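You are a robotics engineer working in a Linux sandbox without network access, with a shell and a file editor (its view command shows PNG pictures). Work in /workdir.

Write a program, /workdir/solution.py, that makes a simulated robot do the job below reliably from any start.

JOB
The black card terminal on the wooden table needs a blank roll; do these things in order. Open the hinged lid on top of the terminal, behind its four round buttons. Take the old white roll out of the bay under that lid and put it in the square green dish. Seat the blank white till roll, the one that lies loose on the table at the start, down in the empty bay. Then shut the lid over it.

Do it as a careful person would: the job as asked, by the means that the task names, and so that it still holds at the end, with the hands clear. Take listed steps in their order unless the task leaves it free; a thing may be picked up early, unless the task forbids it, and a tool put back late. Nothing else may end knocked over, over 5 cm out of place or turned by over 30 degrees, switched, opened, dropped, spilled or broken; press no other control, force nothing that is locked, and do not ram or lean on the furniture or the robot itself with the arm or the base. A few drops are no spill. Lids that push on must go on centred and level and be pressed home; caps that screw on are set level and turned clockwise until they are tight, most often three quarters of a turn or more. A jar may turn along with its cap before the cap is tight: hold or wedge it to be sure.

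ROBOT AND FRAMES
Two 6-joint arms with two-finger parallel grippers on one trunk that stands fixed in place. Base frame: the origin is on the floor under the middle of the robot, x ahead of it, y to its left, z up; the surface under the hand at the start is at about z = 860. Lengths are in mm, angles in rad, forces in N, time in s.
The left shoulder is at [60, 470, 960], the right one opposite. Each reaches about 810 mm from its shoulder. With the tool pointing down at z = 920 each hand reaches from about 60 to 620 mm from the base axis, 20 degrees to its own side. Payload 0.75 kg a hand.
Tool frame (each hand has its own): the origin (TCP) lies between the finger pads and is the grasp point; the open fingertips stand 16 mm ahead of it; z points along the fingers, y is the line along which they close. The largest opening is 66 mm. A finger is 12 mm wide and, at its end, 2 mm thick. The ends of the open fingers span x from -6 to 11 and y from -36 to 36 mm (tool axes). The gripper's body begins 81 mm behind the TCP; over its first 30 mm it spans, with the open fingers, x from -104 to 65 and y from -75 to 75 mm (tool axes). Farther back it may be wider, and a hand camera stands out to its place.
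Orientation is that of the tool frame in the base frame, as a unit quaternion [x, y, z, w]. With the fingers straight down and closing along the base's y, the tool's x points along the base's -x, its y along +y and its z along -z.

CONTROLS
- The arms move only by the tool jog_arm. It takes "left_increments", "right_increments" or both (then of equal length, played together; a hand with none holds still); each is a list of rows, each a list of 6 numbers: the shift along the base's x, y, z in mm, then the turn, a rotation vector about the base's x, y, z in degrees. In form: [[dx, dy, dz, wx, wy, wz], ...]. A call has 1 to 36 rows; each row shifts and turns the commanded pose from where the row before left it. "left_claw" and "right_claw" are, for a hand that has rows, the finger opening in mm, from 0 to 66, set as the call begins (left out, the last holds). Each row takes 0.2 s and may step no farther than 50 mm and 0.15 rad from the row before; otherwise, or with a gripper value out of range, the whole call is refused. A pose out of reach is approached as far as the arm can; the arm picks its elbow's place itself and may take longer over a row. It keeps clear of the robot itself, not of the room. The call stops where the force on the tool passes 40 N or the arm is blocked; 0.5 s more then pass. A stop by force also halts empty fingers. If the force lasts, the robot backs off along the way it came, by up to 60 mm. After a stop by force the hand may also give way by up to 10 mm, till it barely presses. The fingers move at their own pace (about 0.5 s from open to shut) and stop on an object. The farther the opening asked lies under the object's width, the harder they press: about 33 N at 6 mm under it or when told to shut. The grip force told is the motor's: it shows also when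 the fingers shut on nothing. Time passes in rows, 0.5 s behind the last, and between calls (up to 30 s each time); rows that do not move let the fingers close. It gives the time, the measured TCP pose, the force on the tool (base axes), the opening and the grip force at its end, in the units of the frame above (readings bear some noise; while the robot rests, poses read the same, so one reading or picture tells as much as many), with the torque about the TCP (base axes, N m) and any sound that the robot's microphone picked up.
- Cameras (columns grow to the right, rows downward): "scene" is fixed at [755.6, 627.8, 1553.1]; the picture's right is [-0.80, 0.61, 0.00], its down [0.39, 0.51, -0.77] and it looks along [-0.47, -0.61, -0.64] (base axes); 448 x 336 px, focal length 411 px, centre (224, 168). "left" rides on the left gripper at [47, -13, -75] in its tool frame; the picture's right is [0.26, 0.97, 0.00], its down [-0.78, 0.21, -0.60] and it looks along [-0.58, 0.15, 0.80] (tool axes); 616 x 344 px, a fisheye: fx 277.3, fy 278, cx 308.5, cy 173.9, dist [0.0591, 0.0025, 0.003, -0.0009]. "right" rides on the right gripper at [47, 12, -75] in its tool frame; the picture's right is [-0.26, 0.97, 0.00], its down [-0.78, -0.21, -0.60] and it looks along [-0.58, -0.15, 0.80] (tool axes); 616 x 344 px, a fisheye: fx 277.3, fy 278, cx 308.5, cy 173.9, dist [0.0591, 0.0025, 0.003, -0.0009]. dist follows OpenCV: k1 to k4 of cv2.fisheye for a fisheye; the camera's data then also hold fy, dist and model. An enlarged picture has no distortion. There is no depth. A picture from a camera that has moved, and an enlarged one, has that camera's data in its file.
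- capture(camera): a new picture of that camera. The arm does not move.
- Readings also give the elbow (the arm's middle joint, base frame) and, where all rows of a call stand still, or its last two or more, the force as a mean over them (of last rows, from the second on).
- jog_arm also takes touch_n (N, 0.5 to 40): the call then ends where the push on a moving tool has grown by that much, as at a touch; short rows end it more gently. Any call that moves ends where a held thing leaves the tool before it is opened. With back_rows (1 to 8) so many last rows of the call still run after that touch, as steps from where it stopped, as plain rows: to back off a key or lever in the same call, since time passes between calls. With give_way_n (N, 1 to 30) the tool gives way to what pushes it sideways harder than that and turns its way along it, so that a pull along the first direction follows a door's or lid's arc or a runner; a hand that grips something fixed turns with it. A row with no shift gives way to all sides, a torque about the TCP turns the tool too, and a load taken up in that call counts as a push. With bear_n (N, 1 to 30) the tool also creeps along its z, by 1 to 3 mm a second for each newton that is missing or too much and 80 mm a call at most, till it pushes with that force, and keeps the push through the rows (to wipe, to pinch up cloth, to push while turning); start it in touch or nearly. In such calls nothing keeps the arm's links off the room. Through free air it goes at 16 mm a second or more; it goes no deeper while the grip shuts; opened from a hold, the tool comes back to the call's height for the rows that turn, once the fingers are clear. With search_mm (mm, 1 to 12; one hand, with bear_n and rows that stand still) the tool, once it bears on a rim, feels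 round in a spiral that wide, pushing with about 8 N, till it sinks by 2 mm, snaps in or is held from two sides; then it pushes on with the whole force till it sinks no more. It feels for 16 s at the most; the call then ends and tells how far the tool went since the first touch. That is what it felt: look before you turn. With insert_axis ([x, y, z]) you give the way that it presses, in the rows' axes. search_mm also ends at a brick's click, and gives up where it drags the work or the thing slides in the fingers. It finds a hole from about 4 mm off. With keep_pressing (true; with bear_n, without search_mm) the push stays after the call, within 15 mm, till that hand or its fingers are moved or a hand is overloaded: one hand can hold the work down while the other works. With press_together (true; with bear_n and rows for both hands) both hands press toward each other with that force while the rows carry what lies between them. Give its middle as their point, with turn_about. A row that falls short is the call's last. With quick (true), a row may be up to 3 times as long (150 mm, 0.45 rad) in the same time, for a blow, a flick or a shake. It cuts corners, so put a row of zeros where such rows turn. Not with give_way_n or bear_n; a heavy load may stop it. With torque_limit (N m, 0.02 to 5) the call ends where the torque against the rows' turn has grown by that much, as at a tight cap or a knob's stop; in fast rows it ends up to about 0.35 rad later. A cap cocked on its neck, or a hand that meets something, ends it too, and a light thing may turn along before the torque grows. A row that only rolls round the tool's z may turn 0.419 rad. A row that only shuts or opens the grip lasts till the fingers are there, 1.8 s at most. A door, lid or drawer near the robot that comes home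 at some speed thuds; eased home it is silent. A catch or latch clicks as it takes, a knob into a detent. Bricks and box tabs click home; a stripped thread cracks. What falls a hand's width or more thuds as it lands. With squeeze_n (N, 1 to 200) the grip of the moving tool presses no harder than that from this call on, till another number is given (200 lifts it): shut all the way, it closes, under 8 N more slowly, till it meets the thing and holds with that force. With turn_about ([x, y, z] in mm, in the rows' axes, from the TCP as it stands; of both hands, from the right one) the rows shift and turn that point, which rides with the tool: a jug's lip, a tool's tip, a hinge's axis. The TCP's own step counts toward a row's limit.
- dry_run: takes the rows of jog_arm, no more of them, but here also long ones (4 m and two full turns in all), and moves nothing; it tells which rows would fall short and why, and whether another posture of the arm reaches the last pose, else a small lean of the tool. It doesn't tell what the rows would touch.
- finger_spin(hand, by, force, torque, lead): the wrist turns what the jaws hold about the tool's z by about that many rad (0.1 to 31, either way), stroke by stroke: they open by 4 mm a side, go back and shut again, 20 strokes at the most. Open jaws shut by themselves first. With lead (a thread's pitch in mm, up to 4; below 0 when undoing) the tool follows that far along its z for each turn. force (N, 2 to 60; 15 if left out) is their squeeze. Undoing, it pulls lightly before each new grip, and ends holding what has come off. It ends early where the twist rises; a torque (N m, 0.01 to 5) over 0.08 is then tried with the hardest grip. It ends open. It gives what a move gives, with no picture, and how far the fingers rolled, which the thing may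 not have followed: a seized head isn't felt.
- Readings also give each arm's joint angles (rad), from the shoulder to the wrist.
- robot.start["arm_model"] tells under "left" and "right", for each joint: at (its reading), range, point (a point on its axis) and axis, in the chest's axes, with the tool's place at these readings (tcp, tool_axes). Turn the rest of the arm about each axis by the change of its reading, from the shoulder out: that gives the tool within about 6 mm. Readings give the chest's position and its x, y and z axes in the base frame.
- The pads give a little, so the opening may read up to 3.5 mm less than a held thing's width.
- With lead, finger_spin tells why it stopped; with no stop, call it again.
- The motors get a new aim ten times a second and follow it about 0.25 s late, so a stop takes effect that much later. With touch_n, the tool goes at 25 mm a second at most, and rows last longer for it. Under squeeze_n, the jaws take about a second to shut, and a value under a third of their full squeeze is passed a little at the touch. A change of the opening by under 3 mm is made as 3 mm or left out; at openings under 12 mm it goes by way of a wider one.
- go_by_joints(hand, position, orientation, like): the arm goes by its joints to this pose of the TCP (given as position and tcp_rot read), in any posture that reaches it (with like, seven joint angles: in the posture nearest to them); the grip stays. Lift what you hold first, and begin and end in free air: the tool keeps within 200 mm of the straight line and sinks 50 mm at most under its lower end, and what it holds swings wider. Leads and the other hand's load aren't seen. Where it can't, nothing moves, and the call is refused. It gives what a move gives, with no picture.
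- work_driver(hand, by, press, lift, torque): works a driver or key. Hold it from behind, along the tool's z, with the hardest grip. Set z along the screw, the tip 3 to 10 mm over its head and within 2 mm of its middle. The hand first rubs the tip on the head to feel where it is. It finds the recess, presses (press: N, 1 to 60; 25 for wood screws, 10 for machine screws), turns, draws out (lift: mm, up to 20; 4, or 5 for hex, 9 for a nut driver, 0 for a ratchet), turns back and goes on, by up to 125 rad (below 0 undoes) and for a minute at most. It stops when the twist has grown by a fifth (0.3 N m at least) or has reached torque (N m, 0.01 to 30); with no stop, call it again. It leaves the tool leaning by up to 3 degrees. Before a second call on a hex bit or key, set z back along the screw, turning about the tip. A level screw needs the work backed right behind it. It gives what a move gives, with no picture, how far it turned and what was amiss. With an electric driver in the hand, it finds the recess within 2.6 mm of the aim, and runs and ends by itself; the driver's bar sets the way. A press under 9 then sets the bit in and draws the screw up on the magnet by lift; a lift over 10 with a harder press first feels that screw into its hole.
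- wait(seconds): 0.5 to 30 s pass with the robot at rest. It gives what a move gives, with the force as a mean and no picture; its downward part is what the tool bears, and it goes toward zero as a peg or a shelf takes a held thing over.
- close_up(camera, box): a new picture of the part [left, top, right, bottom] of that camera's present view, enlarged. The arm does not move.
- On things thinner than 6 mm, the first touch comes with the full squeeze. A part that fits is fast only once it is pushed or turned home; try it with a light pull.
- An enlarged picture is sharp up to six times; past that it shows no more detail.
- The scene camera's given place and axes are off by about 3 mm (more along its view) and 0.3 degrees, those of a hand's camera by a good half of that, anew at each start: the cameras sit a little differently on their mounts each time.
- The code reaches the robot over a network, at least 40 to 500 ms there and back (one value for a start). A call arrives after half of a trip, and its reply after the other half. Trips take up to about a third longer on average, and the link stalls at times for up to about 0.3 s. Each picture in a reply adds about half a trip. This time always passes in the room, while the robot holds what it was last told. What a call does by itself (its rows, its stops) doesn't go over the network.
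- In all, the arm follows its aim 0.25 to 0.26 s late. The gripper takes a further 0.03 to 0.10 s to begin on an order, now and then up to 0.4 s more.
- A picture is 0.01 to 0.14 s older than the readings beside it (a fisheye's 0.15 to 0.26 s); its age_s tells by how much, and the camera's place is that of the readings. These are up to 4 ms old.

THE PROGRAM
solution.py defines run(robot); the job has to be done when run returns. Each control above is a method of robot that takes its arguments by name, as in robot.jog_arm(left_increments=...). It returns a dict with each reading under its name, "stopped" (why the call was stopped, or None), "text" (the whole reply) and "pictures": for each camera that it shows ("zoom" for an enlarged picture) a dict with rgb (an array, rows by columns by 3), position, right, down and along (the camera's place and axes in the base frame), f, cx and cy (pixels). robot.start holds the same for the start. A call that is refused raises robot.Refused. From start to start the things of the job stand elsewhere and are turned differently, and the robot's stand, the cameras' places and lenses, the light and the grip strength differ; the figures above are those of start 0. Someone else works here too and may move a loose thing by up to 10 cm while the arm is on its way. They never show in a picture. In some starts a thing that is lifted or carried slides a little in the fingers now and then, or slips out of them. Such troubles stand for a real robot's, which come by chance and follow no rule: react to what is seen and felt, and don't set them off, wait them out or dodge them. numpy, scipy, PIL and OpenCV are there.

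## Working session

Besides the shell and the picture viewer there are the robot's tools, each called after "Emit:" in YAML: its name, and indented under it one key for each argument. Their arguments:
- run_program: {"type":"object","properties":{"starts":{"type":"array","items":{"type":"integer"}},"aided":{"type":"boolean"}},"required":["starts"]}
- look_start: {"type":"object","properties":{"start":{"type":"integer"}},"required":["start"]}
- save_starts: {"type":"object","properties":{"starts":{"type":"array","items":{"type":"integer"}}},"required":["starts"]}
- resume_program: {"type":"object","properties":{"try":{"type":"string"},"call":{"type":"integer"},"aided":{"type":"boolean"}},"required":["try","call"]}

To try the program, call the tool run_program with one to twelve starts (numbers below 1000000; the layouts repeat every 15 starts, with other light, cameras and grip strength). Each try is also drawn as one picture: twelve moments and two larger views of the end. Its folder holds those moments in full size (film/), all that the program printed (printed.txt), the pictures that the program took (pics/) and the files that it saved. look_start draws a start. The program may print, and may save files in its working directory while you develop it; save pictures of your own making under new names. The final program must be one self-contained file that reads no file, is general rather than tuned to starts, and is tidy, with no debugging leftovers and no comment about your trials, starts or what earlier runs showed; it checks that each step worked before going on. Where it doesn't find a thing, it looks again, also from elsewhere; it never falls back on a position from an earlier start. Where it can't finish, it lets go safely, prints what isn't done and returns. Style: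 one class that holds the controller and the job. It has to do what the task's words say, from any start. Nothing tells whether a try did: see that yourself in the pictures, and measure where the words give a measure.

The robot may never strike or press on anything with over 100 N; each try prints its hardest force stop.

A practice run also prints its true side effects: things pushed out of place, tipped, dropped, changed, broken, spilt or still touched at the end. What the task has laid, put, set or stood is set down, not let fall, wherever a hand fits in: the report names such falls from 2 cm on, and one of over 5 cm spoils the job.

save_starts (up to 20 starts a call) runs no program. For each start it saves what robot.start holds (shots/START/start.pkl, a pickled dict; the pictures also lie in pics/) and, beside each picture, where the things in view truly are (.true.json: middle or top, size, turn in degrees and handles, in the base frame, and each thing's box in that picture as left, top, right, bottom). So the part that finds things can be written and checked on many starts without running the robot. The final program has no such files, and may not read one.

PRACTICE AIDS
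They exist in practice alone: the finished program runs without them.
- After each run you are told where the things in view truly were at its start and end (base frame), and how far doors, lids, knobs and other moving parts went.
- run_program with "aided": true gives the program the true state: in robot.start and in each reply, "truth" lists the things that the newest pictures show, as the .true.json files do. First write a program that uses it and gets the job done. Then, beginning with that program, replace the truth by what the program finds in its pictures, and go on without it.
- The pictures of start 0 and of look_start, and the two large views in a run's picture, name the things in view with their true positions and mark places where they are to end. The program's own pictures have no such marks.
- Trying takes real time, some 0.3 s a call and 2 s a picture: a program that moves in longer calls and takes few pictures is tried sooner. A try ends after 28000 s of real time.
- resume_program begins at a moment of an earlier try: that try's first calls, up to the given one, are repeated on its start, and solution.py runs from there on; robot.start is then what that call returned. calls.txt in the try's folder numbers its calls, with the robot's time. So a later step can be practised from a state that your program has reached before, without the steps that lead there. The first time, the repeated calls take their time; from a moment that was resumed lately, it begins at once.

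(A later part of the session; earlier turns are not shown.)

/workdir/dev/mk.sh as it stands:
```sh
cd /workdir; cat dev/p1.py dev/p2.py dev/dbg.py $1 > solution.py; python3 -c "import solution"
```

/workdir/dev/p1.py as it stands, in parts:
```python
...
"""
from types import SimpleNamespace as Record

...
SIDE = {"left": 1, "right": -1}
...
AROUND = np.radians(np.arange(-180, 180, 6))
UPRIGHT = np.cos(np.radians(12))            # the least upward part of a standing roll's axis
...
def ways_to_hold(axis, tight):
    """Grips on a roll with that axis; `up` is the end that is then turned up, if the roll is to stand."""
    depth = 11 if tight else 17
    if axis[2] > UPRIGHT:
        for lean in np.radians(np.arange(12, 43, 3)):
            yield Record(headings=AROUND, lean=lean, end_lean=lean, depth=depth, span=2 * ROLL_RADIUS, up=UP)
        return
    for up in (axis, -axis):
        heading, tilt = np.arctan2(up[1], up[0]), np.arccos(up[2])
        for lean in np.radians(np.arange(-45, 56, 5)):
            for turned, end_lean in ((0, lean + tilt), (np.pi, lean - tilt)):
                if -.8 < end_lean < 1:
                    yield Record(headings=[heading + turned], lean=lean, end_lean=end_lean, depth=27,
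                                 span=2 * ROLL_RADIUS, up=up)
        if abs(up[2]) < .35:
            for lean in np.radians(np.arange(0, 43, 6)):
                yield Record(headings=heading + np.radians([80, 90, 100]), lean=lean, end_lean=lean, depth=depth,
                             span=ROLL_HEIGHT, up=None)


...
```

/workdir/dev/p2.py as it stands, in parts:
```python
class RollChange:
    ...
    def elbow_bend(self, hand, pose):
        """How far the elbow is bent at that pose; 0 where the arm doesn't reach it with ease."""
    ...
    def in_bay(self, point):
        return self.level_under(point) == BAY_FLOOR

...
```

```bash
cd /workdir; cat dev/p2.py | head -c 29000
```

```text
class RollChange:
    """The controller of both arms, and the job. A step that goes wrong raises RuntimeError."""

    def __init__(self, robot):
        self.robot, self.reading = robot, robot.start
        self.arms = {hand: self.describe_arm(hand) for hand in SIDE}
        self.terminal, self.lid_angle, self.dish = None, 0.0, None
        self.old_roll, self.new_roll = (Record(top=None, axis=UP, plan=None) for _ in range(2))

    # ------------------------------------------------------------ moving

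    def describe_arm(self, hand):
        start = self.robot.start
        model, chest = start["arm_model"][hand], (np.array(start["chest position"]), np.array(start["chest axes"]).T)
        tool, camera = self.read_pose(hand), camera_pose(start["pictures"][hand])
        tool_axes = Rotation.from_matrix(chest[1] @ np.array(model["tool_axes"]).T).as_matrix()
        limits = np.array(model["range"])[JOINTS].T + [[.02], [-.02]]
        limits[0, 2] = LEAST_ELBOW_BEND / 2
        return Record(at=np.array(model["at"])[JOINTS], limits=limits,
                      points=from_frame(chest, model["point"])[JOINTS],
                      axes=unit(np.array(model["axis"])[JOINTS]) @ chest[1].T,
                      tool=(from_frame(chest, model["tcp"]), tool_axes),
                      mount=(into_frame(tool, camera[0]), tool[1].T @ camera[1]),
                      error=(np.zeros(3), np.eye(3)),      # true pose less read pose
                      aim=self.read_angles(hand), sag=np.zeros(6), play=np.zeros(6), held=None)

    def read_pose(self, hand):
        return np.array(self.reading[hand + "_position"]), Rotation.from_quat(self.reading[hand + "_tcp_rot"]).as_matrix()

    def read_angles(self, hand):
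        return np.array(self.reading[hand + "_joint angles"])[JOINTS]

    def width(self, hand):
        return self.reading[hand + "_width"]

    def pose(self, hand):
        """Where the tool truly is, as far as its camera has told."""
        (position, axes), (shift, twist) = self.read_pose(hand), self.arms[hand].error
        return position + shift, twist @ axes

    def angles_for(self, hand, pose, near=None):
        """Joint angles for a true pose, and their miss; by default with the elbow up and the wrist unwound."""
        arm = self.arms[hand]
        pose = pose[0] - arm.error[0], arm.error[1].T @ pose[1]
        if near is None:
            near = np.array([-self.heading_to(hand, pose[0]), .5, 1, 0, 1.3, 0])
            pointed = forward(arm, near)[0][1]
            pointed = turn(np.cross(pointed[:, 2], pose[1][:, 2])) @ pointed
            near = inverse(arm, (pose[0], axes_along(pose[1][:, 2], pointed[:, 0])), near)[0]
            roll = -turn_between(forward(arm, near)[0][1], pose[1]) @ pose[1][:, 2]
            near[5] = (near[5] + roll + np.pi) % (2 * np.pi) - np.pi
        return inverse(arm, pose, near)

    def heading_to(self, hand, point):
        x, y, _ = point - self.arms[hand].points[1]
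        return np.arctan2(y, x)

    def elbow_bend(self, hand, pose):
        """How far the elbow is bent at that pose; 0 where the arm doesn't reach it with ease."""
        arm = self.arms[hand]
        shoulder, elbow, _, wrist = arm.points[1:5]
        span = np.linalg.norm(elbow - shoulder) + np.linalg.norm(wrist - elbow)
        if np.linalg.norm(from_frame(pose, into_frame(arm.tool, wrist)) - shoulder) > span + 15:
            return 0
        angles, miss = self.angles_for(hand, pose)
        return angles[2] if miss < 1 and angles[2] > LEAST_ELBOW_BEND and abs(angles[5]) < 2.95 else 0

    def move(self, hand, poses, step=30, claw=None, rest=3, free=True, **options):
        """Moves through the poses, leading each joint by its sag and friction.

        `free` says that the tool touches nothing at the end, so that the sag can be learnt there.
        """
        arm, rows = self.arms[hand], []
        aim, play, start, command = arm.aim, arm.play, self.pose(hand), forward(arm, arm.aim)[0]
        angles = self.angles_for(hand, start, self.read_angles(hand))[0]
        for begin, end in zip([start, *poses], poses):
            for pose in between(begin, end, step):
                before, (angles, miss) = angles, self.angles_for(hand, pose, angles)
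                if miss > 50:
                    raise RuntimeError(f"the {hand} arm can't go that way")
                play = np.clip(play + (angles - before) / .0015, -1, 1)
                aim = np.clip(angles + arm.sag + FRICTION * play, *arm.limits)
                for row in between(command, forward(arm, aim)[0], 43):
                    rows.append([*(row[0] - command[0]).tolist(), *np.degrees(turn_between(command[1], row[1])).tolist()])
                    command = row
        rows += [[0.0] * 6] * rest
        if claw is not None:
            options[hand + "_claw"] = claw
        for first in range(0, len(rows), 36):
            self.reading = self.robot.jog_arm(**{hand + "_increments": rows[first:first + 36]}, **options)
            if self.reading["stopped"] or "out of reach" in self.reading["text"]:
                arm.aim, arm.play = self.read_angles(hand), np.zeros(6)
                raise RuntimeError(self.reading["stopped"] or "a pose is out of reach")
        arm.aim, arm.play = aim, play
        if free:
            reached = inverse(arm, self.read_pose(hand), self.read_angles(hand))[0]
            arm.sag = np.clip(aim - reached - FRICTION * play, -.05, .05)

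    def settle(self, hand, pose, within, tries=6):
        """Corrects the tool's place in free air till it is that near to the pose along each tool axis."""
        for _ in range(tries):
            if (np.abs(into_frame(pose, self.pose(hand)[0])) <= within).all():
                break
            self.move(hand, [pose])

    def set_fingers(self, hand, opening, **options):
        self.move(hand, [], claw=opening, rest=5, free=False, **options)

    def travel(self, hand, goal, claw=None):
        """Goes to the pose by the lowest way that clears the terminal, unwinding the wrist as it goes."""
        arm, start = self.arms[hand], self.pose(hand)
        body = hand_points(WIDE_OPEN)
        if arm.held is not None:
            body = np.vstack([body, from_frame(arm.held, ring(-ROLL_HEIGHT * UP, ROLL_RADIUS, GREY)[:, :3])])
        angles = np.linspace(self.read_angles(hand), self.angles_for(hand, goal)[0], 13)[1:-1]
        turns = [start[1], *(arm.error[1] @ forward(arm, row)[0][1] for row in angles), goal[1]]
        places = np.linspace(start[0], goal[0], len(turns))
        solids = [block((-2000, -2000, 0), (2000, 2000, TABLE + 45)), *self.obstacles()]
        for place, axes in zip(places, turns):
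            while clearance(from_frame((place, axes), body), solids) < 10:
                place[2] += 3
        heights = maximum_filter1d(places[:, 2], 3)
        places[:, 2] = np.minimum(np.maximum.accumulate(heights), np.maximum.accumulate(heights[::-1])[::-1])
        self.move(hand, [*zip(places, turns), goal], claw=claw)

    def obstacles(self, beside=None):
        """The table and the things on it, but for the loose ones at the point `beside`."""
        solids = [block((-2000, -2000, 0), (2000, 2000, TABLE))]
        if self.terminal is not None:
            solids += terminal_solids(self.terminal, self.lid_angle, 40 if beside is not None and self.in_bay(beside) else 10)
        if self.dish is not None and (beside is None or distance(beside, self.dish[0]) > 65):
            solids.append(block(DISH_SIZE * [-.5, -.5, 0], DISH_SIZE * [.5, .5, 1], self.dish))
        return solids + [block(roll.top - 28, roll.top + [28, 28, 0]) for roll in (self.old_roll, self.new_roll)
                         if roll.top is not None and roll.plan is None
                         and (beside is None or distance(beside, roll.top) > 45)]

    def park(self, *hands):
        """Folds the arms back, clear of the table and of the scene camera's view."""
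        for hand in hands:
            pose = np.array([180, 240 * SIDE[hand], 1135]), axes_along(-UP, [-1, 1.2 * SIDE[hand], 0])
            if np.linalg.norm(self.pose(hand)[0] - pose[0]) > 40:
                self.travel(hand, pose, WIDE_OPEN)

    # ------------------------------------------------------------ looking

    def make_view(self, picture, camera):
        """A picture with its camera; that of a hand is put where the hand is known to be."""
        view = Record(image=cv2.GaussianBlur(picture["rgb"].astype(np.float32), (0, 0), .7), pose=camera_pose(picture),
                      focal=np.array([picture["f"], picture.get("fy", picture["f"])]), camera=camera,
                      centre=np.array([picture["cx"], picture["cy"]]) - .5, distortion=picture.get("dist"), mount=None)
        if camera in SIDE:
            arm = self.arms[camera]
            view.mount, view.own_parts = arm.mount, finger_solids(self.width(camera))
            if arm.held is not None:
                view.own_parts.append(block((-27, -27, -ROLL_HEIGHT - 2), (27, 27, 2), arm.held))
            view.read = tool_of(view)
            axes = arm.error[1] @ view.read[1]
            view.pose = view.read[0] + arm.error[0] + axes @ arm.mount[0], axes @ arm.mount[1]
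        return view

    def look(self, camera):
        return self.make_view(self.robot.capture(camera=camera)["pictures"][camera], camera)

    def look_closely(self, view, point, radius):
        """An enlarged picture of what lies within the radius round a point of the view."""
        size = np.array(view.image.shape[1::-1])
        half = np.clip(view.focal[0] * radius / np.linalg.norm(point - view.pose[0]), size[1] / 12, size[1] / 2)
        half = half * (np.ones(2) if view.camera in SIDE else size / size[1])
        middle = np.clip(project(view, point), half, size - half)
        reply = self.robot.close_up(camera=view.camera, box=[int(value) for value in (*(middle - half), *(middle + half))])
        return self.make_view(reply["pictures"]["zoom"], view.camera)

    def views_of(self, *points):
        """Pictures to search in: the scene camera's, then those of the hands as they go round the points."""
        self.park(*SIDE)
        yield self.look("scene")
        for swing in np.radians([0, 45, -45]):
            for point in points:
                for hand in sorted(SIDE, key=lambda hand: -SIDE[hand] * point[1]):
                    for lean in np.radians([0, 15, 30]):
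                        axes = roll_grip(point, self.heading_to(hand, point) + swing, lean, 0)[1]
                        pose = point - axes @ [-75, 0, 200], axes
                        if self.elbow_bend(hand, pose) and clearance(from_frame(pose, hand_points(WIDE_OPEN)), self.obstacles()) > 20:
                            self.park(*(other for other in SIDE if other != hand))
                            self.travel(hand, pose, WIDE_OPEN)
                            yield self.look(hand)
                            break

    def search(self, what, finder, *points):
        """Gives the pictures of the places, by default of the whole table, to the finder till it is content."""
        points = points or [WORKSPACE + [-50, y, 50] for y in (0, -260, 260)]
        found = any(finder(view) for view in self.views_of(*points))
        self.park(*SIDE)
        if not found:
            raise RuntimeError(what + " is nowhere to be seen")

    def spot_terminal(self, view):
        for guess in terminal_guesses(view):
            close = self.look_closely(view, from_frame(guess, [-50, -30, 100]), 190)
            tilt = .04 if view.camera in SIDE else .005
            fitted, count, share = register(close, placed(guess, terminal_edges()), terminal_solids(guess, self.lid_angle),
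                                            np.array([8, 8, 3, tilt, tilt, .05]), pivot=from_frame(guess, [-120, -40, DECK]))
            self.keep('terminal', close, fitted, guess)  #DEV
            if count > 80 and share > .5:
                origin = from_frame(close.pose, into_frame(fitted.pose, guess[0]))
                yaw = turn_between(np.eye(3), close.pose[1] @ fitted.pose[1].T @ guess[1])[2]
                self.terminal = np.array([*origin[:2], TABLE]), turn(yaw * UP)
                self.terminal_view = fitted, guess
                self.say('terminal', origin, np.degrees(yaw).round(1), count, round(share, 2))  #DEV
                return True
        return False

    def spot_dish(self, *views):
        pose, share = dish_guess(views)
        self.say('dish', pose[0], round(share, 2))  #DEV
        if share > .4:
            self.dish = pose
        return share > .4

    def spot_roll(self, roll, view):
        """Looks for the roll on the table and on the terminal, near where it was last seen."""
        other = self.new_roll if roll is self.old_roll else self.old_roll
        middle, reach = (WORKSPACE, 520) if roll.top is None else (roll.top, 180)
        for guesser, height, measure in ((roll_guesses, ROLL_HEIGHT, self.measure_standing_roll),
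                                         (white_spots, ROLL_RADIUS, self.measure_lying_roll)):
            guesses = [guess for level in (0, BAY_FLOOR, DECK, PRINTER_TOP)
                       for guess in guesser(view, np.array([*middle[:2], TABLE + level + height]), reach, 5)
                       if self.level_under(guess) == level and (other.top is None or distance(guess, other.top) > 35)]
            if roll.top is not None:
                guesses.sort(key=lambda guess: distance(guess, roll.top))
            for guess in guesses[:5]:
                found = measure(view, guess, 18)
                self.say('spot', view.camera, height, guess, found and (found[0] - guess, found[1][:, 2].round(2).tolist()))  #DEV
                if found is not None and np.linalg.norm(found[0] - guess) < 35:
                    roll.top, roll.axis = np.array([*found[0][:2], guess[2]]), found[1][:, 2]
                    if height == ROLL_RADIUS:
                        roll.top[2] += ROLL_HEIGHT / 2
                    return True
        return False

    def find_terminal(self):
        self.search("the terminal", self.spot_terminal)

    def find_dish(self):
        self.search("the dish", self.spot_dish)

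    def find_roll(self, roll):
        places = [] if roll.top is None else [np.array([*roll.top[:2], TABLE + self.level_under(roll.top) + ROLL_HEIGHT])]
        self.search("the roll", lambda view: self.spot_roll(roll, view), *places)

    def sight_terminal(self, hand, pose):
        """Learns from the hand's camera, at or near that pose, where the hand truly is beside the terminal."""
        for offset in (0 * UP, 35 * UP, 40 * UP - 25 * pose[1][:, 2]):
            self.travel(hand, shifted(pose, offset), WIDE_OPEN)
            view = self.look(hand)
            fitted, count, share = register(view, placed(self.terminal, terminal_edges()),
                                            terminal_solids(self.terminal, self.lid_angle), np.repeat([8, .06], 3), .16)
            self.note('sight', hand, fitted, count, share)  #DEV
            self.keep('sight', view, fitted, self.terminal)  #DEV
            if count > 60 and share > .6:
                position, axes = tool_of(fitted)
                self.arms[hand].error = position - view.read[0], axes @ view.read[1].T
                return
        raise RuntimeError(f"the {hand} hand doesn't see the terminal")

    def measure_standing_roll(self, view, top, reach):
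        """The pose of a standing roll's top face near that point, from an enlarged picture."""
        view = self.look_closely(view, top, reach + 30)
        for guess in roll_guesses(view, top, reach + 20, 2):
            spread = np.repeat([5, .04 if view.camera in SIDE else .005], 3)
            fitted, count, share = register(view, roll_edges(guess), [], spread, pivot=guess)
            face = from_frame(view.pose, into_frame(fitted.pose, guess)), view.pose[1] @ fitted.pose[1].T
            if count > 40 and share > .6 and face[1][2, 2] > UPRIGHT:
                return face
        return None

    def measure_lying_roll(self, view, middle, reach):
        """The pose of a toppled roll's middle near that point, from an enlarged picture."""
        solids = terminal_solids(self.terminal, self.lid_angle)[:-4]
        found = fit_lying_roll(self.look_closely(view, middle, reach + 40), middle, reach, solids)
        return found and (found[0], found[1] * np.copysign(1, found[1][2, 2]))

    def sight_roll(self, hand, roll, reach):
        """Measures from close by where the roll is, and gives how far that lies from where it was thought to be."""
        arm, position, view = self.arms[hand], self.pose(hand)[0], self.look(hand)
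        if roll.axis[2] > UPRIGHT:
            found = self.measure_standing_roll(view, roll.top, reach)
        else:
            found = self.measure_lying_roll(view, roll.top - ROLL_HEIGHT / 2 * UP, min(reach, 30))
        if found is None or abs(found[1][:, 2] @ roll.axis) < .94:
            raise RuntimeError("the roll isn't where it was")
        before, roll.top = roll.top, found[0] + ROLL_HEIGHT / 2 * UP
        if roll.axis[2] > UPRIGHT:
            level = turn(np.cross(found[1][:, 2], UP))      # that the top is level tells how the hand truly leans
            arm.error, roll.top = (arm.error[0], level @ arm.error[1]), position + level @ (found[0] - position)
        self.say('roll', hand, roll.top - before, found[1][:, 2].round(2).tolist())  #DEV
        return distance(before, roll.top)

    def sight_held_roll(self, hand):
        """Measures how the roll sits in the fingers, if the picture shows it."""
        arm = self.arms[hand]
        expected, arm.held = arm.held, None
        view = self.look(hand)
        tool = tool_of(view)
        face = self.measure_standing_roll(view, from_frame(tool, expected[0]), 15)
        arm.held = expected if face is None else (into_frame(tool, face[0]), tool[1].T @ face[1])
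        self.say('held', hand, face is not None, arm.held[0] - expected[0], np.degrees(np.cross(expected[1][:, 2], arm.held[1][:, 2])), self.width(hand))  #DEV

    # ------------------------------------------------------------ the lid

    def on_terminal(self, point, z, x_towards):
        return from_frame(self.terminal, point), self.terminal[1] @ axes_along(z, x_towards)

    def handle_pose(self, angle, slant):
        """The left hand's pose on the near post of the lid's handle. As the lid rises, the fingers slant to reach it."""
        lid, part = turn(angle * LEFT), angle / LID_OPEN
        post, axes = self.on_terminal(HINGE + lid @ HANDLE_POST, [slant * part, -1, .6 * part - .5], turn(.96 * angle * LEFT) @ UP)
        return post - axes @ [5, 0, 4], axes

    def measure_lid(self):
        """Corrects the lid's angle where the newest picture of the terminal clearly shows another."""
        angles = np.radians(np.arange(-3, 104))
        matches = np.array([handle_match(*self.terminal_view, angle) for angle in angles])
        expected = np.abs(angles - self.lid_angle) < np.radians(5)
        self.say('lid', np.degrees([self.lid_angle, angles[matches.argmax()]]), matches[expected].max().round(2), matches[~expected].max().round(2))  #DEV
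        if matches[expected].max() < .7 * matches.max():
            self.lid_angle = max(angles[matches.argmax()], 0)

    def take_handle(self, slant, squeeze):
        outside = self.terminal[1] @ LEFT
        grip = self.handle_pose(self.lid_angle, slant)
        self.travel("left", shifted(grip, 45 * outside + 10 * UP), 40)
        self.move("left", [shifted(grip, 22 * outside + 5 * UP)], step=10)
        self.move("left", [grip], step=10)
        self.settle("left", grip, (2, 2, 3))
        self.note('at handle')  #DEV
        self.set_fingers("left", 0, squeeze_n=squeeze)
        self.say('handle width', self.width('left'))  #DEV
        if not 5 < self.width("left") < 30:
            raise RuntimeError("the fingers missed the handle")

    def follow_arc(self, end, slant):
        """Swings the held lid; the last stretch is eased home and aimed a little beyond the shut position."""
        ease = end + np.clip(self.lid_angle - end, -.15, .15)
        stretches = [(part, 9) for part in np.split(np.linspace(self.lid_angle, ease, 19)[1:], 3)]
        stretches.append((np.linspace(ease, end or -.06, 5)[1:], 3))
        try:
            for angles, step in stretches:
                self.move("left", [self.handle_pose(angle, slant) for angle in angles], step=step, free=False, rest=0)
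                self.note('arc %d' % np.degrees(angles[-1]))  #DEV
                if self.width("left") < 5:
                    raise RuntimeError("the handle slipped out")
        finally:
            x, _, z = into_frame(self.terminal, from_frame(self.pose("left"), [5, 0, 4])) - HINGE
            self.lid_angle = np.clip(np.arctan2(z, -x) - np.arctan2(HANDLE_POST[2], -HANDLE_POST[0]), 0, LID_OPEN)

    def leave_handle(self):
        if np.linalg.norm(self.pose("left")[0] - self.handle_pose(self.lid_angle, 0)[0]) < 50:
            self.set_fingers("left", 30, squeeze_n=200)
            self.move("left", [shifted(self.pose("left"), self.terminal[1] @ [0, 60, 15])], step=15)

    def swing_lid(self, end):
        """Swings the lid by its handle and looks whether it has followed; if not, takes it again, more firmly."""
        swung = False
        for squeeze in (14, 20, 33, 33, 33):
            try:
                self.leave_handle()
                self.find_terminal()
                self.measure_lid()
                self.note('lid state')  #DEV
                if swung and abs(self.lid_angle - end) < np.radians(8):
                    return
                swung = False
                self.sight_terminal("left", self.on_terminal([-30, 150, 190], [0, -1, -.5], UP))
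                slant = next((slant for slant in (.15, .25)
                              if self.elbow_bend("left", self.handle_pose(LID_OPEN, slant))), .35)
                self.take_handle(slant, squeeze)
                self.follow_arc(end, slant)
                swung = True
            except RuntimeError as trouble:
                print("Trouble at the lid:", trouble)
        raise RuntimeError("the lid doesn't follow")

    # ------------------------------------------------------------ the rolls

    def level_under(self, point):
        """How high above the table a roll stands at that place."""
        x, y, _ = into_frame(self.terminal, point)
        if -54 < x < 56 and -163 < y < 56:
            return BAY_FLOOR if y > -52 else PRINTER_TOP
        return DECK if -190 < x < 0 and -163 < y < 57 else 0

    def in_bay(self, point):
        return self.level_under(point) == BAY_FLOOR

    def target(self, place):
        """Where the top of a roll is that stands in the dish, in the bay or on the shelf."""
        if place == "dish":
            return self.dish[0] + (DISH_FLOOR + ROLL_HEIGHT) * UP
        return from_frame(self.terminal, BAY_FLOOR * UP if place == "bay" else SHELF) + ROLL_HEIGHT * UP

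    def rests_in(self, roll, place):
        if place == "dish":
            return (np.abs(into_frame(self.dish, roll.top)[:2]) < DISH_SIZE[:2] / 2 - 10).all()
        return distance(roll.top, self.target(place)) < 32 and roll.axis[2] > UPRIGHT

    def holds_roll(self, hand):
        return ROLL_HEIGHT - 5 < self.width(hand) < 2 * ROLL_RADIUS + 4

    def opening(self, plan, top):
        """How far the fingers open round the roll: in the bay only a little."""
        return plan.span + 6 if self.in_bay(top) else WIDE_OPEN

    def way_out(self, pose):
        """Poses that lift the hand to where it can travel; above the bay it then draws back from the lid."""
        pinch = from_frame(pose, PINCH)
        if not self.in_bay(pinch):
            return [shifted(pose, max(45, TABLE + 90 - pinch[2]) * UP)]
        high = shifted(pose, max(0, TABLE + BAY_RIM + 42 - pinch[2]) * UP)
        return [high, shifted(high, self.terminal[1] @ [-35, 25, 0])]

    def best_heading(self, hand, top, plan, lean, headings):
        """Of the headings that the hand reaches at a roll with that top, the merit of the best, and that heading."""
        natural = self.heading_to(hand, top) + np.pi * (lean < 0)
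        body, solids, rated = hand_points(self.opening(plan, top)), self.obstacles(top), []
        for heading in headings:
            grip = roll_grip(top, heading, lean, plan.depth)
            poses = [grip, stand_off(grip), *self.way_out(grip)]
            room = clearance(np.vstack([from_frame(pose, body) for pose in poses]), solids)
            rated.append((min(room, 12) + 2 * np.cos(heading - natural) - 2, heading, poses))
        for merit, heading, poses in sorted(rated, key=lambda item: -item[0])[:25]:
            if merit > -9 and self.elbow_bend(hand, poses[0]):
                bend = min(self.elbow_bend(hand, pose) for pose in poses)
                if bend:
                    return merit + 4 * min(bend - 1, 0), heading
        return -np.inf, None

    def make_plan(self, roll, goal):
        """The best hand and grip to take the roll to its goal, or else to the shelf, where it can be taken anew."""
        standing = roll.axis[2] > UPRIGHT
        for place in [goal] * int(standing or goal == "dish") + ["shelf"]:
            plans = []
            for hand in SIDE:
                for plan in ways_to_hold(roll.axis, self.in_bay(roll.top) or place == "bay"):
                    taking, plan.heading = self.best_heading(hand, roll.top, plan, plan.lean, plan.headings)
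                    if plan.heading is not None:
                        setting, heading = self.best_heading(hand, self.target(place), plan, plan.end_lean, AROUND)
                        plan.hand, plan.place, plan.error = hand, place, None
                        plan.merit = min(taking, setting) + .1 * (taking + setting) - abs(plan.lean) - 6 * (plan.up is None)
                        plans += [plan] * (heading is not None)
            if plans:
                plan = max(plans, key=lambda plan: plan.merit)
                self.say('plan', plan.hand, place, np.degrees([plan.lean, plan.end_lean, plan.heading]), plan.span, round(plan.merit, 1))  #DEV
                return plan
        raise RuntimeError("no hand reaches the roll")

    def sight_deck(self, hand):
        """Sights the terminal with the hand turned as for work in the bay, drawn back to where it sees the deck."""
        side = SIDE[hand]
        axes = roll_grip(UP, np.radians(-42 * side), np.radians(25), 0)[1]
        self.sight_terminal(hand, (from_frame(self.terminal, [-170, 25 * side - 30, 165]), self.terminal[1] @ axes))

    def lower(self, hand, pose, slack, **options):
        """Sinks to the pose, and makes sure that nothing held the hand up by more than the slack."""
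        sag = self.arms[hand].sag
        self.move(hand, [pose], **options)
        if self.pose(hand)[0][2] - pose[0][2] > slack:
            self.arms[hand].sag = sag
            raise RuntimeError("something is in the way")

    def close_in(self, roll, plan):
        """Brings the open fingers round the roll, by sight and in stages, and gives the pose of the grip."""
        hand = plan.hand

        def grip_at(height):
            grip = roll_grip(roll.top, plan.heading, plan.lean, plan.depth)
            return shifted(grip, height * (UP if plan.up is UP else -grip[1][:, 2]))

        for _ in range(3):
            self.travel(hand, stand_off(grip_at(0)), min(self.opening(plan, roll.top) + 6, WIDE_OPEN))
            if self.sight_roll(hand, roll, 100) < 20:
                break
            plan.heading = self.best_heading(hand, roll.top, plan, plan.lean, plan.headings)[1]
            if plan.heading is None:
                raise RuntimeError("the roll has been moved out of reach")
        clear = plan.depth + (4 if plan.up is UP else 12)
        for height in (clear + 26, clear + 4):
            self.move(hand, [grip_at(height)], step=12)
            if self.sight_roll(hand, roll, 40) > 15:
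                raise RuntimeError("the roll has been moved")
        self.move(hand, [grip_at(clear)], step=5)
        self.say('above', into_frame(grip_at(clear), self.pose(hand)[0]), into_frame(self.terminal, roll.top))  #DEV
        self.settle(hand, grip_at(clear), (4, 2, 5))
        if self.in_bay(roll.top):
            self.lower(hand, grip_at(5), 9, step=5)
            self.set_fingers(hand, self.opening(plan, roll.top))
        self.lower(hand, grip_at(0), 9, step=5)
        self.settle(hand, grip_at(0), (3, 3, 2), 2)
        self.say('down', self.pose(hand)[0] - grip_at(0)[0], self.reading[hand + '_force'])  #DEV
        return grip_at(0)

    def pick(self, roll, plan):
        hand, arm = plan.hand, self.arms[plan.hand]
        self.sight_deck(hand)
        plan.error = arm.error
        plan.origin = self.close_in(roll, plan)
        self.set_fingers(hand, 0)
        if not self.holds_roll(hand):
            raise RuntimeError("th
```

```bash
cd /workdir; tail -n 150 dev/p2.py; cat dev/dbg.py; cat dev/e9.py; cat dev/e10.py; cat dev/ld.py
```

```text
        for height in (clear + 26, clear + 4):
            self.move(hand, [grip_at(height)], step=12)
            if self.sight_roll(hand, roll, 40) > 15:
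                raise RuntimeError("the roll has been moved")
        self.move(hand, [grip_at(clear)], step=5)
        self.say('above', into_frame(grip_at(clear), self.pose(hand)[0]), into_frame(self.terminal, roll.top))  #DEV
        self.settle(hand, grip_at(clear), (4, 2, 5))
        if self.in_bay(roll.top):
            self.lower(hand, grip_at(5), 9, step=5)
            self.set_fingers(hand, self.opening(plan, roll.top))
        self.lower(hand, grip_at(0), 9, step=5)
        self.settle(hand, grip_at(0), (3, 3, 2), 2)
        self.say('down', self.pose(hand)[0] - grip_at(0)[0], self.reading[hand + '_force'])  #DEV
        return grip_at(0)

    def pick(self, roll, plan):
        hand, arm = plan.hand, self.arms[plan.hand]
        self.sight_deck(hand)
        plan.error = arm.error
        plan.origin = self.close_in(roll, plan)
        self.set_fingers(hand, 0)
        if not self.holds_roll(hand):
            raise RuntimeError("the fingers missed the roll")
        tool, middle = self.pose(hand), roll.top - ROLL_HEIGHT / 2 * UP
        up, rise = (UP, ROLL_HEIGHT - ROLL_RADIUS) if plan.up is None else (plan.up, ROLL_HEIGHT / 2)
        arm.held = into_frame(tool, middle + rise * up) * [1, 0, 1], tool[1].T @ axes_along(up, tool[1][:, 1])
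        roll.plan = plan
        self.move(hand, self.way_out(plan.origin), step=12)
        self.note('lifted', hand)  #DEV

    def grip_over(self, plan):
        """The pose in which the held roll rests at the plan's place."""
        top, held = self.target(plan.place), self.arms[plan.hand].held
        heading = self.best_heading(plan.hand, top, plan, plan.end_lean, AROUND)[1]
        if heading is None:
            plan.place = "shelf"
            raise RuntimeError("the hand doesn't reach the roll's place")
        axes = roll_grip(top, heading, plan.end_lean, plan.depth)[1]
        axes = turn(np.cross(axes @ held[1][:, 2], UP)) @ axes
        return top - axes @ held[0], axes

    def put(self, roll):
        """Sets the held roll down at its place; the dish is looked at again from above it."""
        plan = roll.plan
        hand = plan.hand
        self.arms[hand].error = plan.error
        for _ in range(3):
            expected = self.target(plan.place)
            self.travel(hand, self.way_out(self.grip_over(plan))[-1])
            if plan.place == "dish":
                self.spot_dish(self.look("scene"), self.look(hand))
            if distance(self.target(plan.place), expected) < 20:
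                break
        if plan.up is UP:
            self.sight_held_roll(hand)
        grip = self.grip_over(plan)
        self.move(hand, self.way_out(grip)[::-1], step=12)
        for height, step in ((40, 10), (17, 8), (6, 5)):
            self.lower(hand, shifted(grip, height * UP), 9, step=step)
        self.lower(hand, shifted(grip, -5 * UP), 17, step=4, free=False)
        self.say('set', self.pose(hand)[0] - grip[0], self.reading[hand + '_force'])  #DEV
        self.note('set', hand)  #DEV
        self.release(roll)

    def release(self, roll):
        hand, plan = roll.plan.hand, roll.plan
        self.forget_grip(roll)
        self.set_fingers(hand, self.opening(plan, roll.top))
        self.move(hand, self.way_out(self.pose(hand)), step=8)
        self.park(hand)

    def forget_grip(self, roll):
        """Notes where the roll left the hand."""
        hand = roll.plan.hand
        roll.top = from_frame(self.pose(hand), self.arms[hand].held[0])
        roll.plan = self.arms[hand].held = None

    def withdraw(self, roll):
        """Lifts the hands clear where trouble has left them low, with the roll if it is still held."""
        if roll.plan is not None and not self.holds_roll(roll.plan.hand):
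            self.forget_grip(roll)
        for hand, arm in self.arms.items():
            pinch = from_frame(self.pose(hand), PINCH)
            if pinch[2] < TABLE + self.level_under(pinch) + 75:
                if arm.held is None and self.width(hand) > 5:
                    self.set_fingers(hand, min(max(self.width(hand) + 4, 2 * ROLL_RADIUS + 6), WIDE_OPEN))
                self.move(hand, self.way_out(self.pose(hand)), step=10)

    def bring(self, roll, place):
        """Takes the roll to the dish or the bay, till a fresh look shows it there."""
        troubles = 0
        for _ in range(14):
            try:
                self.withdraw(roll)
                if roll.plan is None:
                    self.find_terminal()
                    self.find_dish()
                    self.find_roll(roll)
                    if self.rests_in(roll, place):
                        return
                    self.pick(roll, self.make_plan(roll, place))
                else:
                    self.spot_terminal(self.look("scene"))
                self.put(roll)
            except RuntimeError as trouble:
                print("Trouble with the roll:", trouble)
                troubles += 1
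                if troubles > 7:
                    break
        raise RuntimeError("the roll doesn't get into the " + place)

    # ------------------------------------------------------------ the job

    def open_lid(self):
        self.find_terminal()
        self.find_dish()
        self.find_roll(self.new_roll)
        self.swing_lid(LID_OPEN)
        self.old_roll.top = self.target("bay")

    def give_up(self):
        """Puts a held roll back where it was taken from, and takes the hands away."""
        try:
            if self.terminal is not None:
                self.leave_handle()
                for roll in (self.old_roll, self.new_roll):
                    self.withdraw(roll)
                    if roll.plan is not None:
                        way = self.way_out(roll.plan.origin)[::-1]
                        self.travel(roll.plan.hand, way[0])
                        self.move(roll.plan.hand, [*way, roll.plan.origin], step=6, free=False)
                        self.release(roll)
            self.park(*SIDE)
        except (RuntimeError, self.robot.Refused) as trouble:
            print("The hands could not be taken clear:", trouble)

    def run(self):
        steps = [("open the lid", self.open_lid),
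                 ("put the old roll in the dish", lambda: self.bring(self.old_roll, "dish")),
                 ("seat the blank roll", lambda: self.bring(self.new_roll, "bay")),
                 ("shut the lid", lambda: self.swing_lid(0)),
                 ("see that the old roll is still in the dish", lambda: self.bring(self.old_roll, "dish"))]
        try:
            while steps:
                steps[0][1]()
                steps.pop(0)
            print("Done: the old roll is in the dish, the blank one is in the bay, and the lid is shut.")
        except (RuntimeError, self.robot.Refused) as trouble:
            self.give_up()
            print(f"Stopped: {trouble}. Not done: {'; '.join(name for name, _ in steps)}.")


np.set_printoptions(precision=1, suppress=True, linewidth=200)
import pickle, traceback, builtins
LOG=[]
def print(*a):
    LOG.append(' '.join(str(x) for x in a))
    if not isinstance(a[0],int) and 'STOP' not in a[0]: builtins.print(LOG[-1][:150])
class Spy:
    def __init__(s,r): s.r=r; s.start=r.start; s.Refused=r.Refused; s.T={}; s.rolls=[]; s.n=0; s.eat(r.start)
    def eat(s,rep):
        T=rep.get('truth',[]) or []
        for t in T: s.T[t['name']]=t
        if T: s.rolls=[(t['centre'],t.get('tilt')) for t in T if t['name']=='till roll']
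    def __getattr__(s,k):
        f=getattr(s.r,k)
        def g(**a):
            rep=f(**a); s.n+=1; s.eat(rep)
            if rep.get('stopped') or 'out of reach' in rep['text']:
                print('  STOP',s.n,rep.get('stopped'),[l[45:] for l in rep['text'].split('\n') if 'reach' in l],rep.get('left_force'),rep.get('right_force'))
            for l in rep['text'].split('\n'):
                if 'sound' in l or 'heard' in l or 'thud' in l or 'click' in l: print('  SOUND',s.n,l)
            return rep
        return g
class Dev(RollChange):
    moves=[]; kept=[]
    def say(s,*a): print(s.robot.n,*a)
    def logmove(s,hand,q0,q1,reached):
        a=s.arms[hand]; s.moves.append((s.robot.n,hand,q0,q1,reached,a.aim.copy(),a.play.copy(),a.sag.copy()))
    def keep(s,tag,view,fitted,pose):
        s.kept.append((s.robot.n,tag,Record(**{**vars(fitted),'image':fitted.image.astype(np.uint8)}),pose,s.robot.T.get('card terminal lid',{}).get('now')))
    def note(s,tag,hand='left',view=None,*a):
        p,R=s.pose(hand)
        if view is not None:
            tp,tR=tool_of(view)
            print(s.robot.n,tag,hand,'dp',tp-view.read[0],'dR',np.degrees(turn_between(view.read[1],tR)),np.round(a,2).tolist()); return
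        lid=''
        if 'truth' in s.robot.start:
            s.robot.capture(camera='scene'); T=s.robot.T; lid=(T['card terminal lid']['now'],T['card terminal']['centre'][:2],T['card terminal']['yaw'],s.robot.rolls if tag in('set','lifted') else '')
        print(s.robot.n,tag,into_frame(s.terminal,p) if s.terminal else p,'F',s.reading[hand+'_force'],'w',s.width(hand),lid)
def run(robot):
    j=Dev(Spy(robot)); j.moves=[]; j.kept=[]; LOG.clear()
    try: j.run()
    except Exception: print(traceback.format_exc()[-250:])
    pickle.dump((j.moves,j.kept),open('log.pkl','wb'))
    open('log.txt','w').write('\n'.join(LOG)+'\n')
from ld import *
class Q(Dev):
    def say(s,*a): print('    ',*a,end='')
for st in (2,0,1,4,8,10):
    j=job(st); j.__class__=Q
    T={t['name']:t for t in json.load(open(f'/workdir/shots/{st}/pics/000_scene.true.json'))['things']}
    c=T['card terminal']['centre']; j.terminal=np.array([c[0]+72.5,c[1]+55,860]),np.eye(3); j.lid_angle=np.radians(97)
    j.dish=np.array([*T['foam dish']['centre'][:2],860]),turn(np.radians(T['foam dish']['yaw'])*UP)
    print(st)
    for top,goal in ((j.target('bay'),'dish'),(j.target('bay')+[6,6,0],'dish'),(np.array(T['till roll']['centre'])+[0,0,20],'bay'),(j.target('shelf'),'bay')):
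        t=time.time(); j.new_roll.top=top
        try: p=j.make_plan(j.new_roll,goal); print(np.degrees(j.best_heading(p.hand,j.target(p.place),p,p.end_lean,AROUND)[1]).round(),round(time.time()-t,1))
        except RuntimeError as e: print(e)
from ld import *
T=(np.array([0,0,860.]),np.eye(3)); sol=terminal_solids(T,np.radians(97),40)
for w,d in ((56,11),(48,11)):
  print(w,d,list(range(-66,49,6)))
  for lean in range(12,43,3):
    print(lean,' '.join('%4.0f'%clearance(from_frame(roll_grip(np.array([0,0,938.]),np.radians(h),np.radians(lean),d),hand_points(w)),sol) for h in range(-66,49,6)))
import sys,pickle,json,glob,time; sys.path.insert(0,'/workdir')
import solution as S
from solution import *
from builtins import print
from PIL import Image
np.set_printoptions(precision=2)
def job(start):
    class R: pass
    r=R(); r.start=pickle.load(open(f'/workdir/shots/{start}/start.pkl','rb')); return Dev(r)
def load(j,f,cam=None):
    d=json.load(open(f[:-4]+'.json')); d['rgb']=np.array(Image.open(f).convert('RGB'))
    cam=cam or f.split('_')[-1][:-4]
    return j.make_view(d,cam)
def crop(view,point,radius,size=616):
    "synthetic enlargement"
    z=unit(point-view.pose[0]); ax=axes_along(z,view.pose[1][:,0]); f=size/2/(radius/np.linalg.norm(point-view.pose[0]))
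    u=(np.arange(size)-size/2+.5)/f; P=view.pose[0]+100*(np.stack([*np.meshgrid(u,u),np.ones((size,size))],-1)@ax.T)
    return Record(**{**vars(view),'image':sample(view.image,project(view,P)),'pose':(view.pose[0],ax),'focal':np.array([f,f]),'centre':np.array([size/2-.5]*2),'distortion':None,'mount':None})
```

View /workdir/start0/pics/000_scene.png

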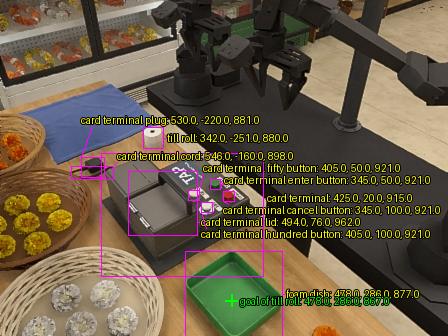

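```bash
cd /workdir; python3 - <<'E'
import re
p=open('dev/p1.py').read()
p=p.replace("""        for lean in np.radians(np.arange(12, 43, 3)):
            yield Record(headings=AROUND""","""        for lean in np.radians(np.arange(12, 34 if tight else 43, 3)):
            yield Record(headings=AROUND""")
open('dev/p1.py','w').write(p)
p=open('dev/p2.py').read()
p=p.replace("""            rated.append((min(room, 12) + 2 * np.cos(heading - natural) - 2, heading, poses))
        for merit, heading, poses in sorted(rated, key=lambda item: -item[0])[:25]:
            if merit > -9 and self.elbow_bend(hand, poses[0]):
                bend = min(self.elbow_bend(hand, pose) for pose in poses)
                if bend:
                    return merit + 4 * min(bend - 1, 0), heading
""","""            if room > plan.least_room:
                rated.append((min(room, 12) + 2 * np.cos(heading - natural) - 2, heading, poses))
        for merit, heading, poses in sorted(rated, key=lambda item: -item[0])[:25]:
            if self.elbow_bend(hand, poses[0]) and (bend := min(self.elbow_bend(hand, pose) for pose in poses)):
                return merit + 3 * min(bend - 1, 0), heading
""")
p=p.replace("""        standing = roll.axis[2] > UPRIGHT
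        for place in [goal] * int(standing or goal == "dish") + ["shelf"]:
            plans = []
            for hand in SIDE:
                for plan in ways_to_hold(roll.axis, self.in_bay(roll.top) or place == "bay"):
""","""        places = [goal, "shelf"] if roll.axis[2] > UPRIGHT or goal == "dish" else ["shelf"]
        for least_room, place in product((-4.5, -8), places):
            plans = []
            for hand in SIDE:
                for plan in ways_to_hold(roll.axis, self.in_bay(roll.top) or place == "bay"):
                    plan.least_room = least_room
""")
p=p.replace("- abs(plan.lean) - 6 *","- 3 * abs(plan.lean) - 6 *")
open('dev/p2.py','w').write(p)
p=open('dev/p1.py').read()
p=p.replace("from types import","from itertools import product\nfrom types import")
open('dev/p1.py','w').write(p)
E
sed -i 's/for st in (2,0,1,4,8,10)/for st in map(int,sys.argv[1:])/' dev/e9.py
sh dev/mk.sh; cd dev; nproc; for s in "0 1 2 3" "4 5 6 7" "8 9 10 11" "12 13 14"; do python3 e9.py $s > /tmp/o_"${s// /}".txt & done; wait; cat /tmp/o_0123.txt /tmp/o_4567.txt /tmp/o_891011.txt /tmp/o_121314.txt
```

```text
2
0
     plan left dish [ 24.  24. -42.] 50.0 -0.8-24.0 3.2
     plan left dish [33. 33.  6.] 50.0 -3.2-24.0 3.0
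     plan right shelf [12. 12. 36.] 50.0 13.854.0 8.4
     plan left bay [ 24.  24. -60.] 50.0 -0.8-42.0 5.1
1
     plan left dish [ 24.  24. -42.] 50.0 -2.0-36.0 3.7
     plan left dish [ 24.  24. -36.] 50.0 -5.2-36.0 4.4
     plan right shelf [12. 12. 30.] 50.0 13.854.0 8.4
     plan left bay [ 24.  24. -60.] 50.0 -2.1-42.0 6.5
2
     plan left dish [ 24.  24. -42.] 50.0 -0.8-18.0 3.0
     plan left dish [27. 27. 12.] 50.0 -2.4-18.0 2.9
     plan left bay [ 27.  27. -66.] 50.0 -1.2-6.0 5.5
     plan left bay [ 24.  24. -54.] 50.0 -0.8-42.0 5.9
3
     plan left dish [ 24.  24. -42.] 50.0 -2.0-36.0 2.7
     plan left dish [ 24.  24. -36.] 50.0 -5.2-36.0 3.1
     plan right shelf [12. 12. 36.] 50.0 13.854.0 6.6
     plan left bay [ 24.  24. -60.] 50.0 -2.1-42.0 4.9
4
     plan left dish [ 33.  33. -42.] 50.0 -5.5-36.0 5.2
     plan right shelf [33. 33.  6.] 50.0 -4.148.0 8.7
     plan right bay [33. 33. 24.] 50.0 -4.30.0 4.9
     plan right bay [33. 33. 48.] 50.0 -4.30.0 6.8
5
     plan left dish [ 24.  24. -42.] 50.0 -0.8-30.0 3.3
     plan left dish [33. 33.  6.] 50.0 -3.2-30.0 3.2
     plan right shelf [12. 12. 30.] 50.0 13.854.0 8.2
     plan left bay [ 24.  24. -60.] 50.0 -0.8-42.0 4.7
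6
     plan left dish [ 24.  24. -42.] 50.0 -0.8-24.0 3.0
     plan left dish [27. 27. 12.] 50.0 -2.4-24.0 2.9
     plan left bay [ 27.  27. -66.] 50.0 -1.2-6.0 5.4
     plan left bay [ 24.  24. -54.] 50.0 -0.8-42.0 5.4
7
     plan left dish [ 24.  24. -42.] 50.0 -2.0-30.0 2.7
     plan left dish [ 24.  24. -36.] 50.0 -5.2-30.0 3.3
     plan right shelf [12. 12. 30.] 50.0 13.854.0 6.6
     plan left bay [ 24.  24. -60.] 50.0 -2.1-42.0 4.4
8
     plan left dish [ 24.  24. -42.] 50.0 -2.2-24.0 3.1
     plan left dish [33. 33.  6.] 50.0 -4.4-24.0 3.3
     plan right shelf [18. 18. 36.] 50.0 13.354.0 8.4
     plan left bay [ 24.  24. -54.] 50.0 -2.2-42.0 6.0
9
     plan left dish [ 33.  33. -42.] 50.0 -5.5-30.0 5.2
     plan right shelf [33. 33.  6.] 50.0 -4.148.0 8.9
     plan right bay [33. 33. 30.] 50.0 -4.30.0 4.9
     plan right bay [33. 33. 48.] 50.0 -4.30.0 6.2
10
     plan left dish [ 33.  33. -42.] 50.0 -5.4-24.0 3.6
     plan left dish [ 33.  33. -48.] 50.0 -7.2-24.0 10.2
     plan right shelf [12. 12. 24.] 50.0 13.848.0 6.3
     plan left bay [ 33.  33. -54.] 50.0 -5.4-42.0 4.7
11
     plan left dish [ 24.  24. -42.] 50.0 -0.8-24.0 2.3
     plan left dish [33. 33.  6.] 50.0 -3.2-24.0 2.6
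     plan right shelf [12. 12. 42.] 50.0 13.854.0 5.0
     plan left bay [ 24.  24. -60.] 50.0 -0.8-42.0 2.5
12
     plan left dish [ 24.  24. -42.] 50.0 -0.8-18.0 3.1
     plan left dish [27. 27. 12.] 50.0 -2.4-18.0 3.0
     plan right shelf [21. 21. 42.] 50.0 13.160.0 9.5
     plan left bay [ 24.  24. -54.] 50.0 -0.8-42.0 5.1
13
     plan left dish [ 24.  24. -42.] 50.0 -0.8-30.0 3.3
     plan left dish [33. 33.  6.] 50.0 -3.2-30.0 3.0
     plan right shelf [12. 12. 36.] 50.0 13.854.0 8.6
     plan left bay [ 24.  24. -60.] 50.0 -0.8-42.0 4.9
14
     plan left dish [ 24.  24. -42.] 50.0 -0.8-30.0 3.0
     plan left dish [33. 33.  6.] 50.0 -3.2-30.0 2.8
     plan right shelf [12. 12. 42.] 50.0 13.854.0 8.5
     plan left bay [ 24.  24. -60.] 50.0 -0.8-42.0 5.2
```

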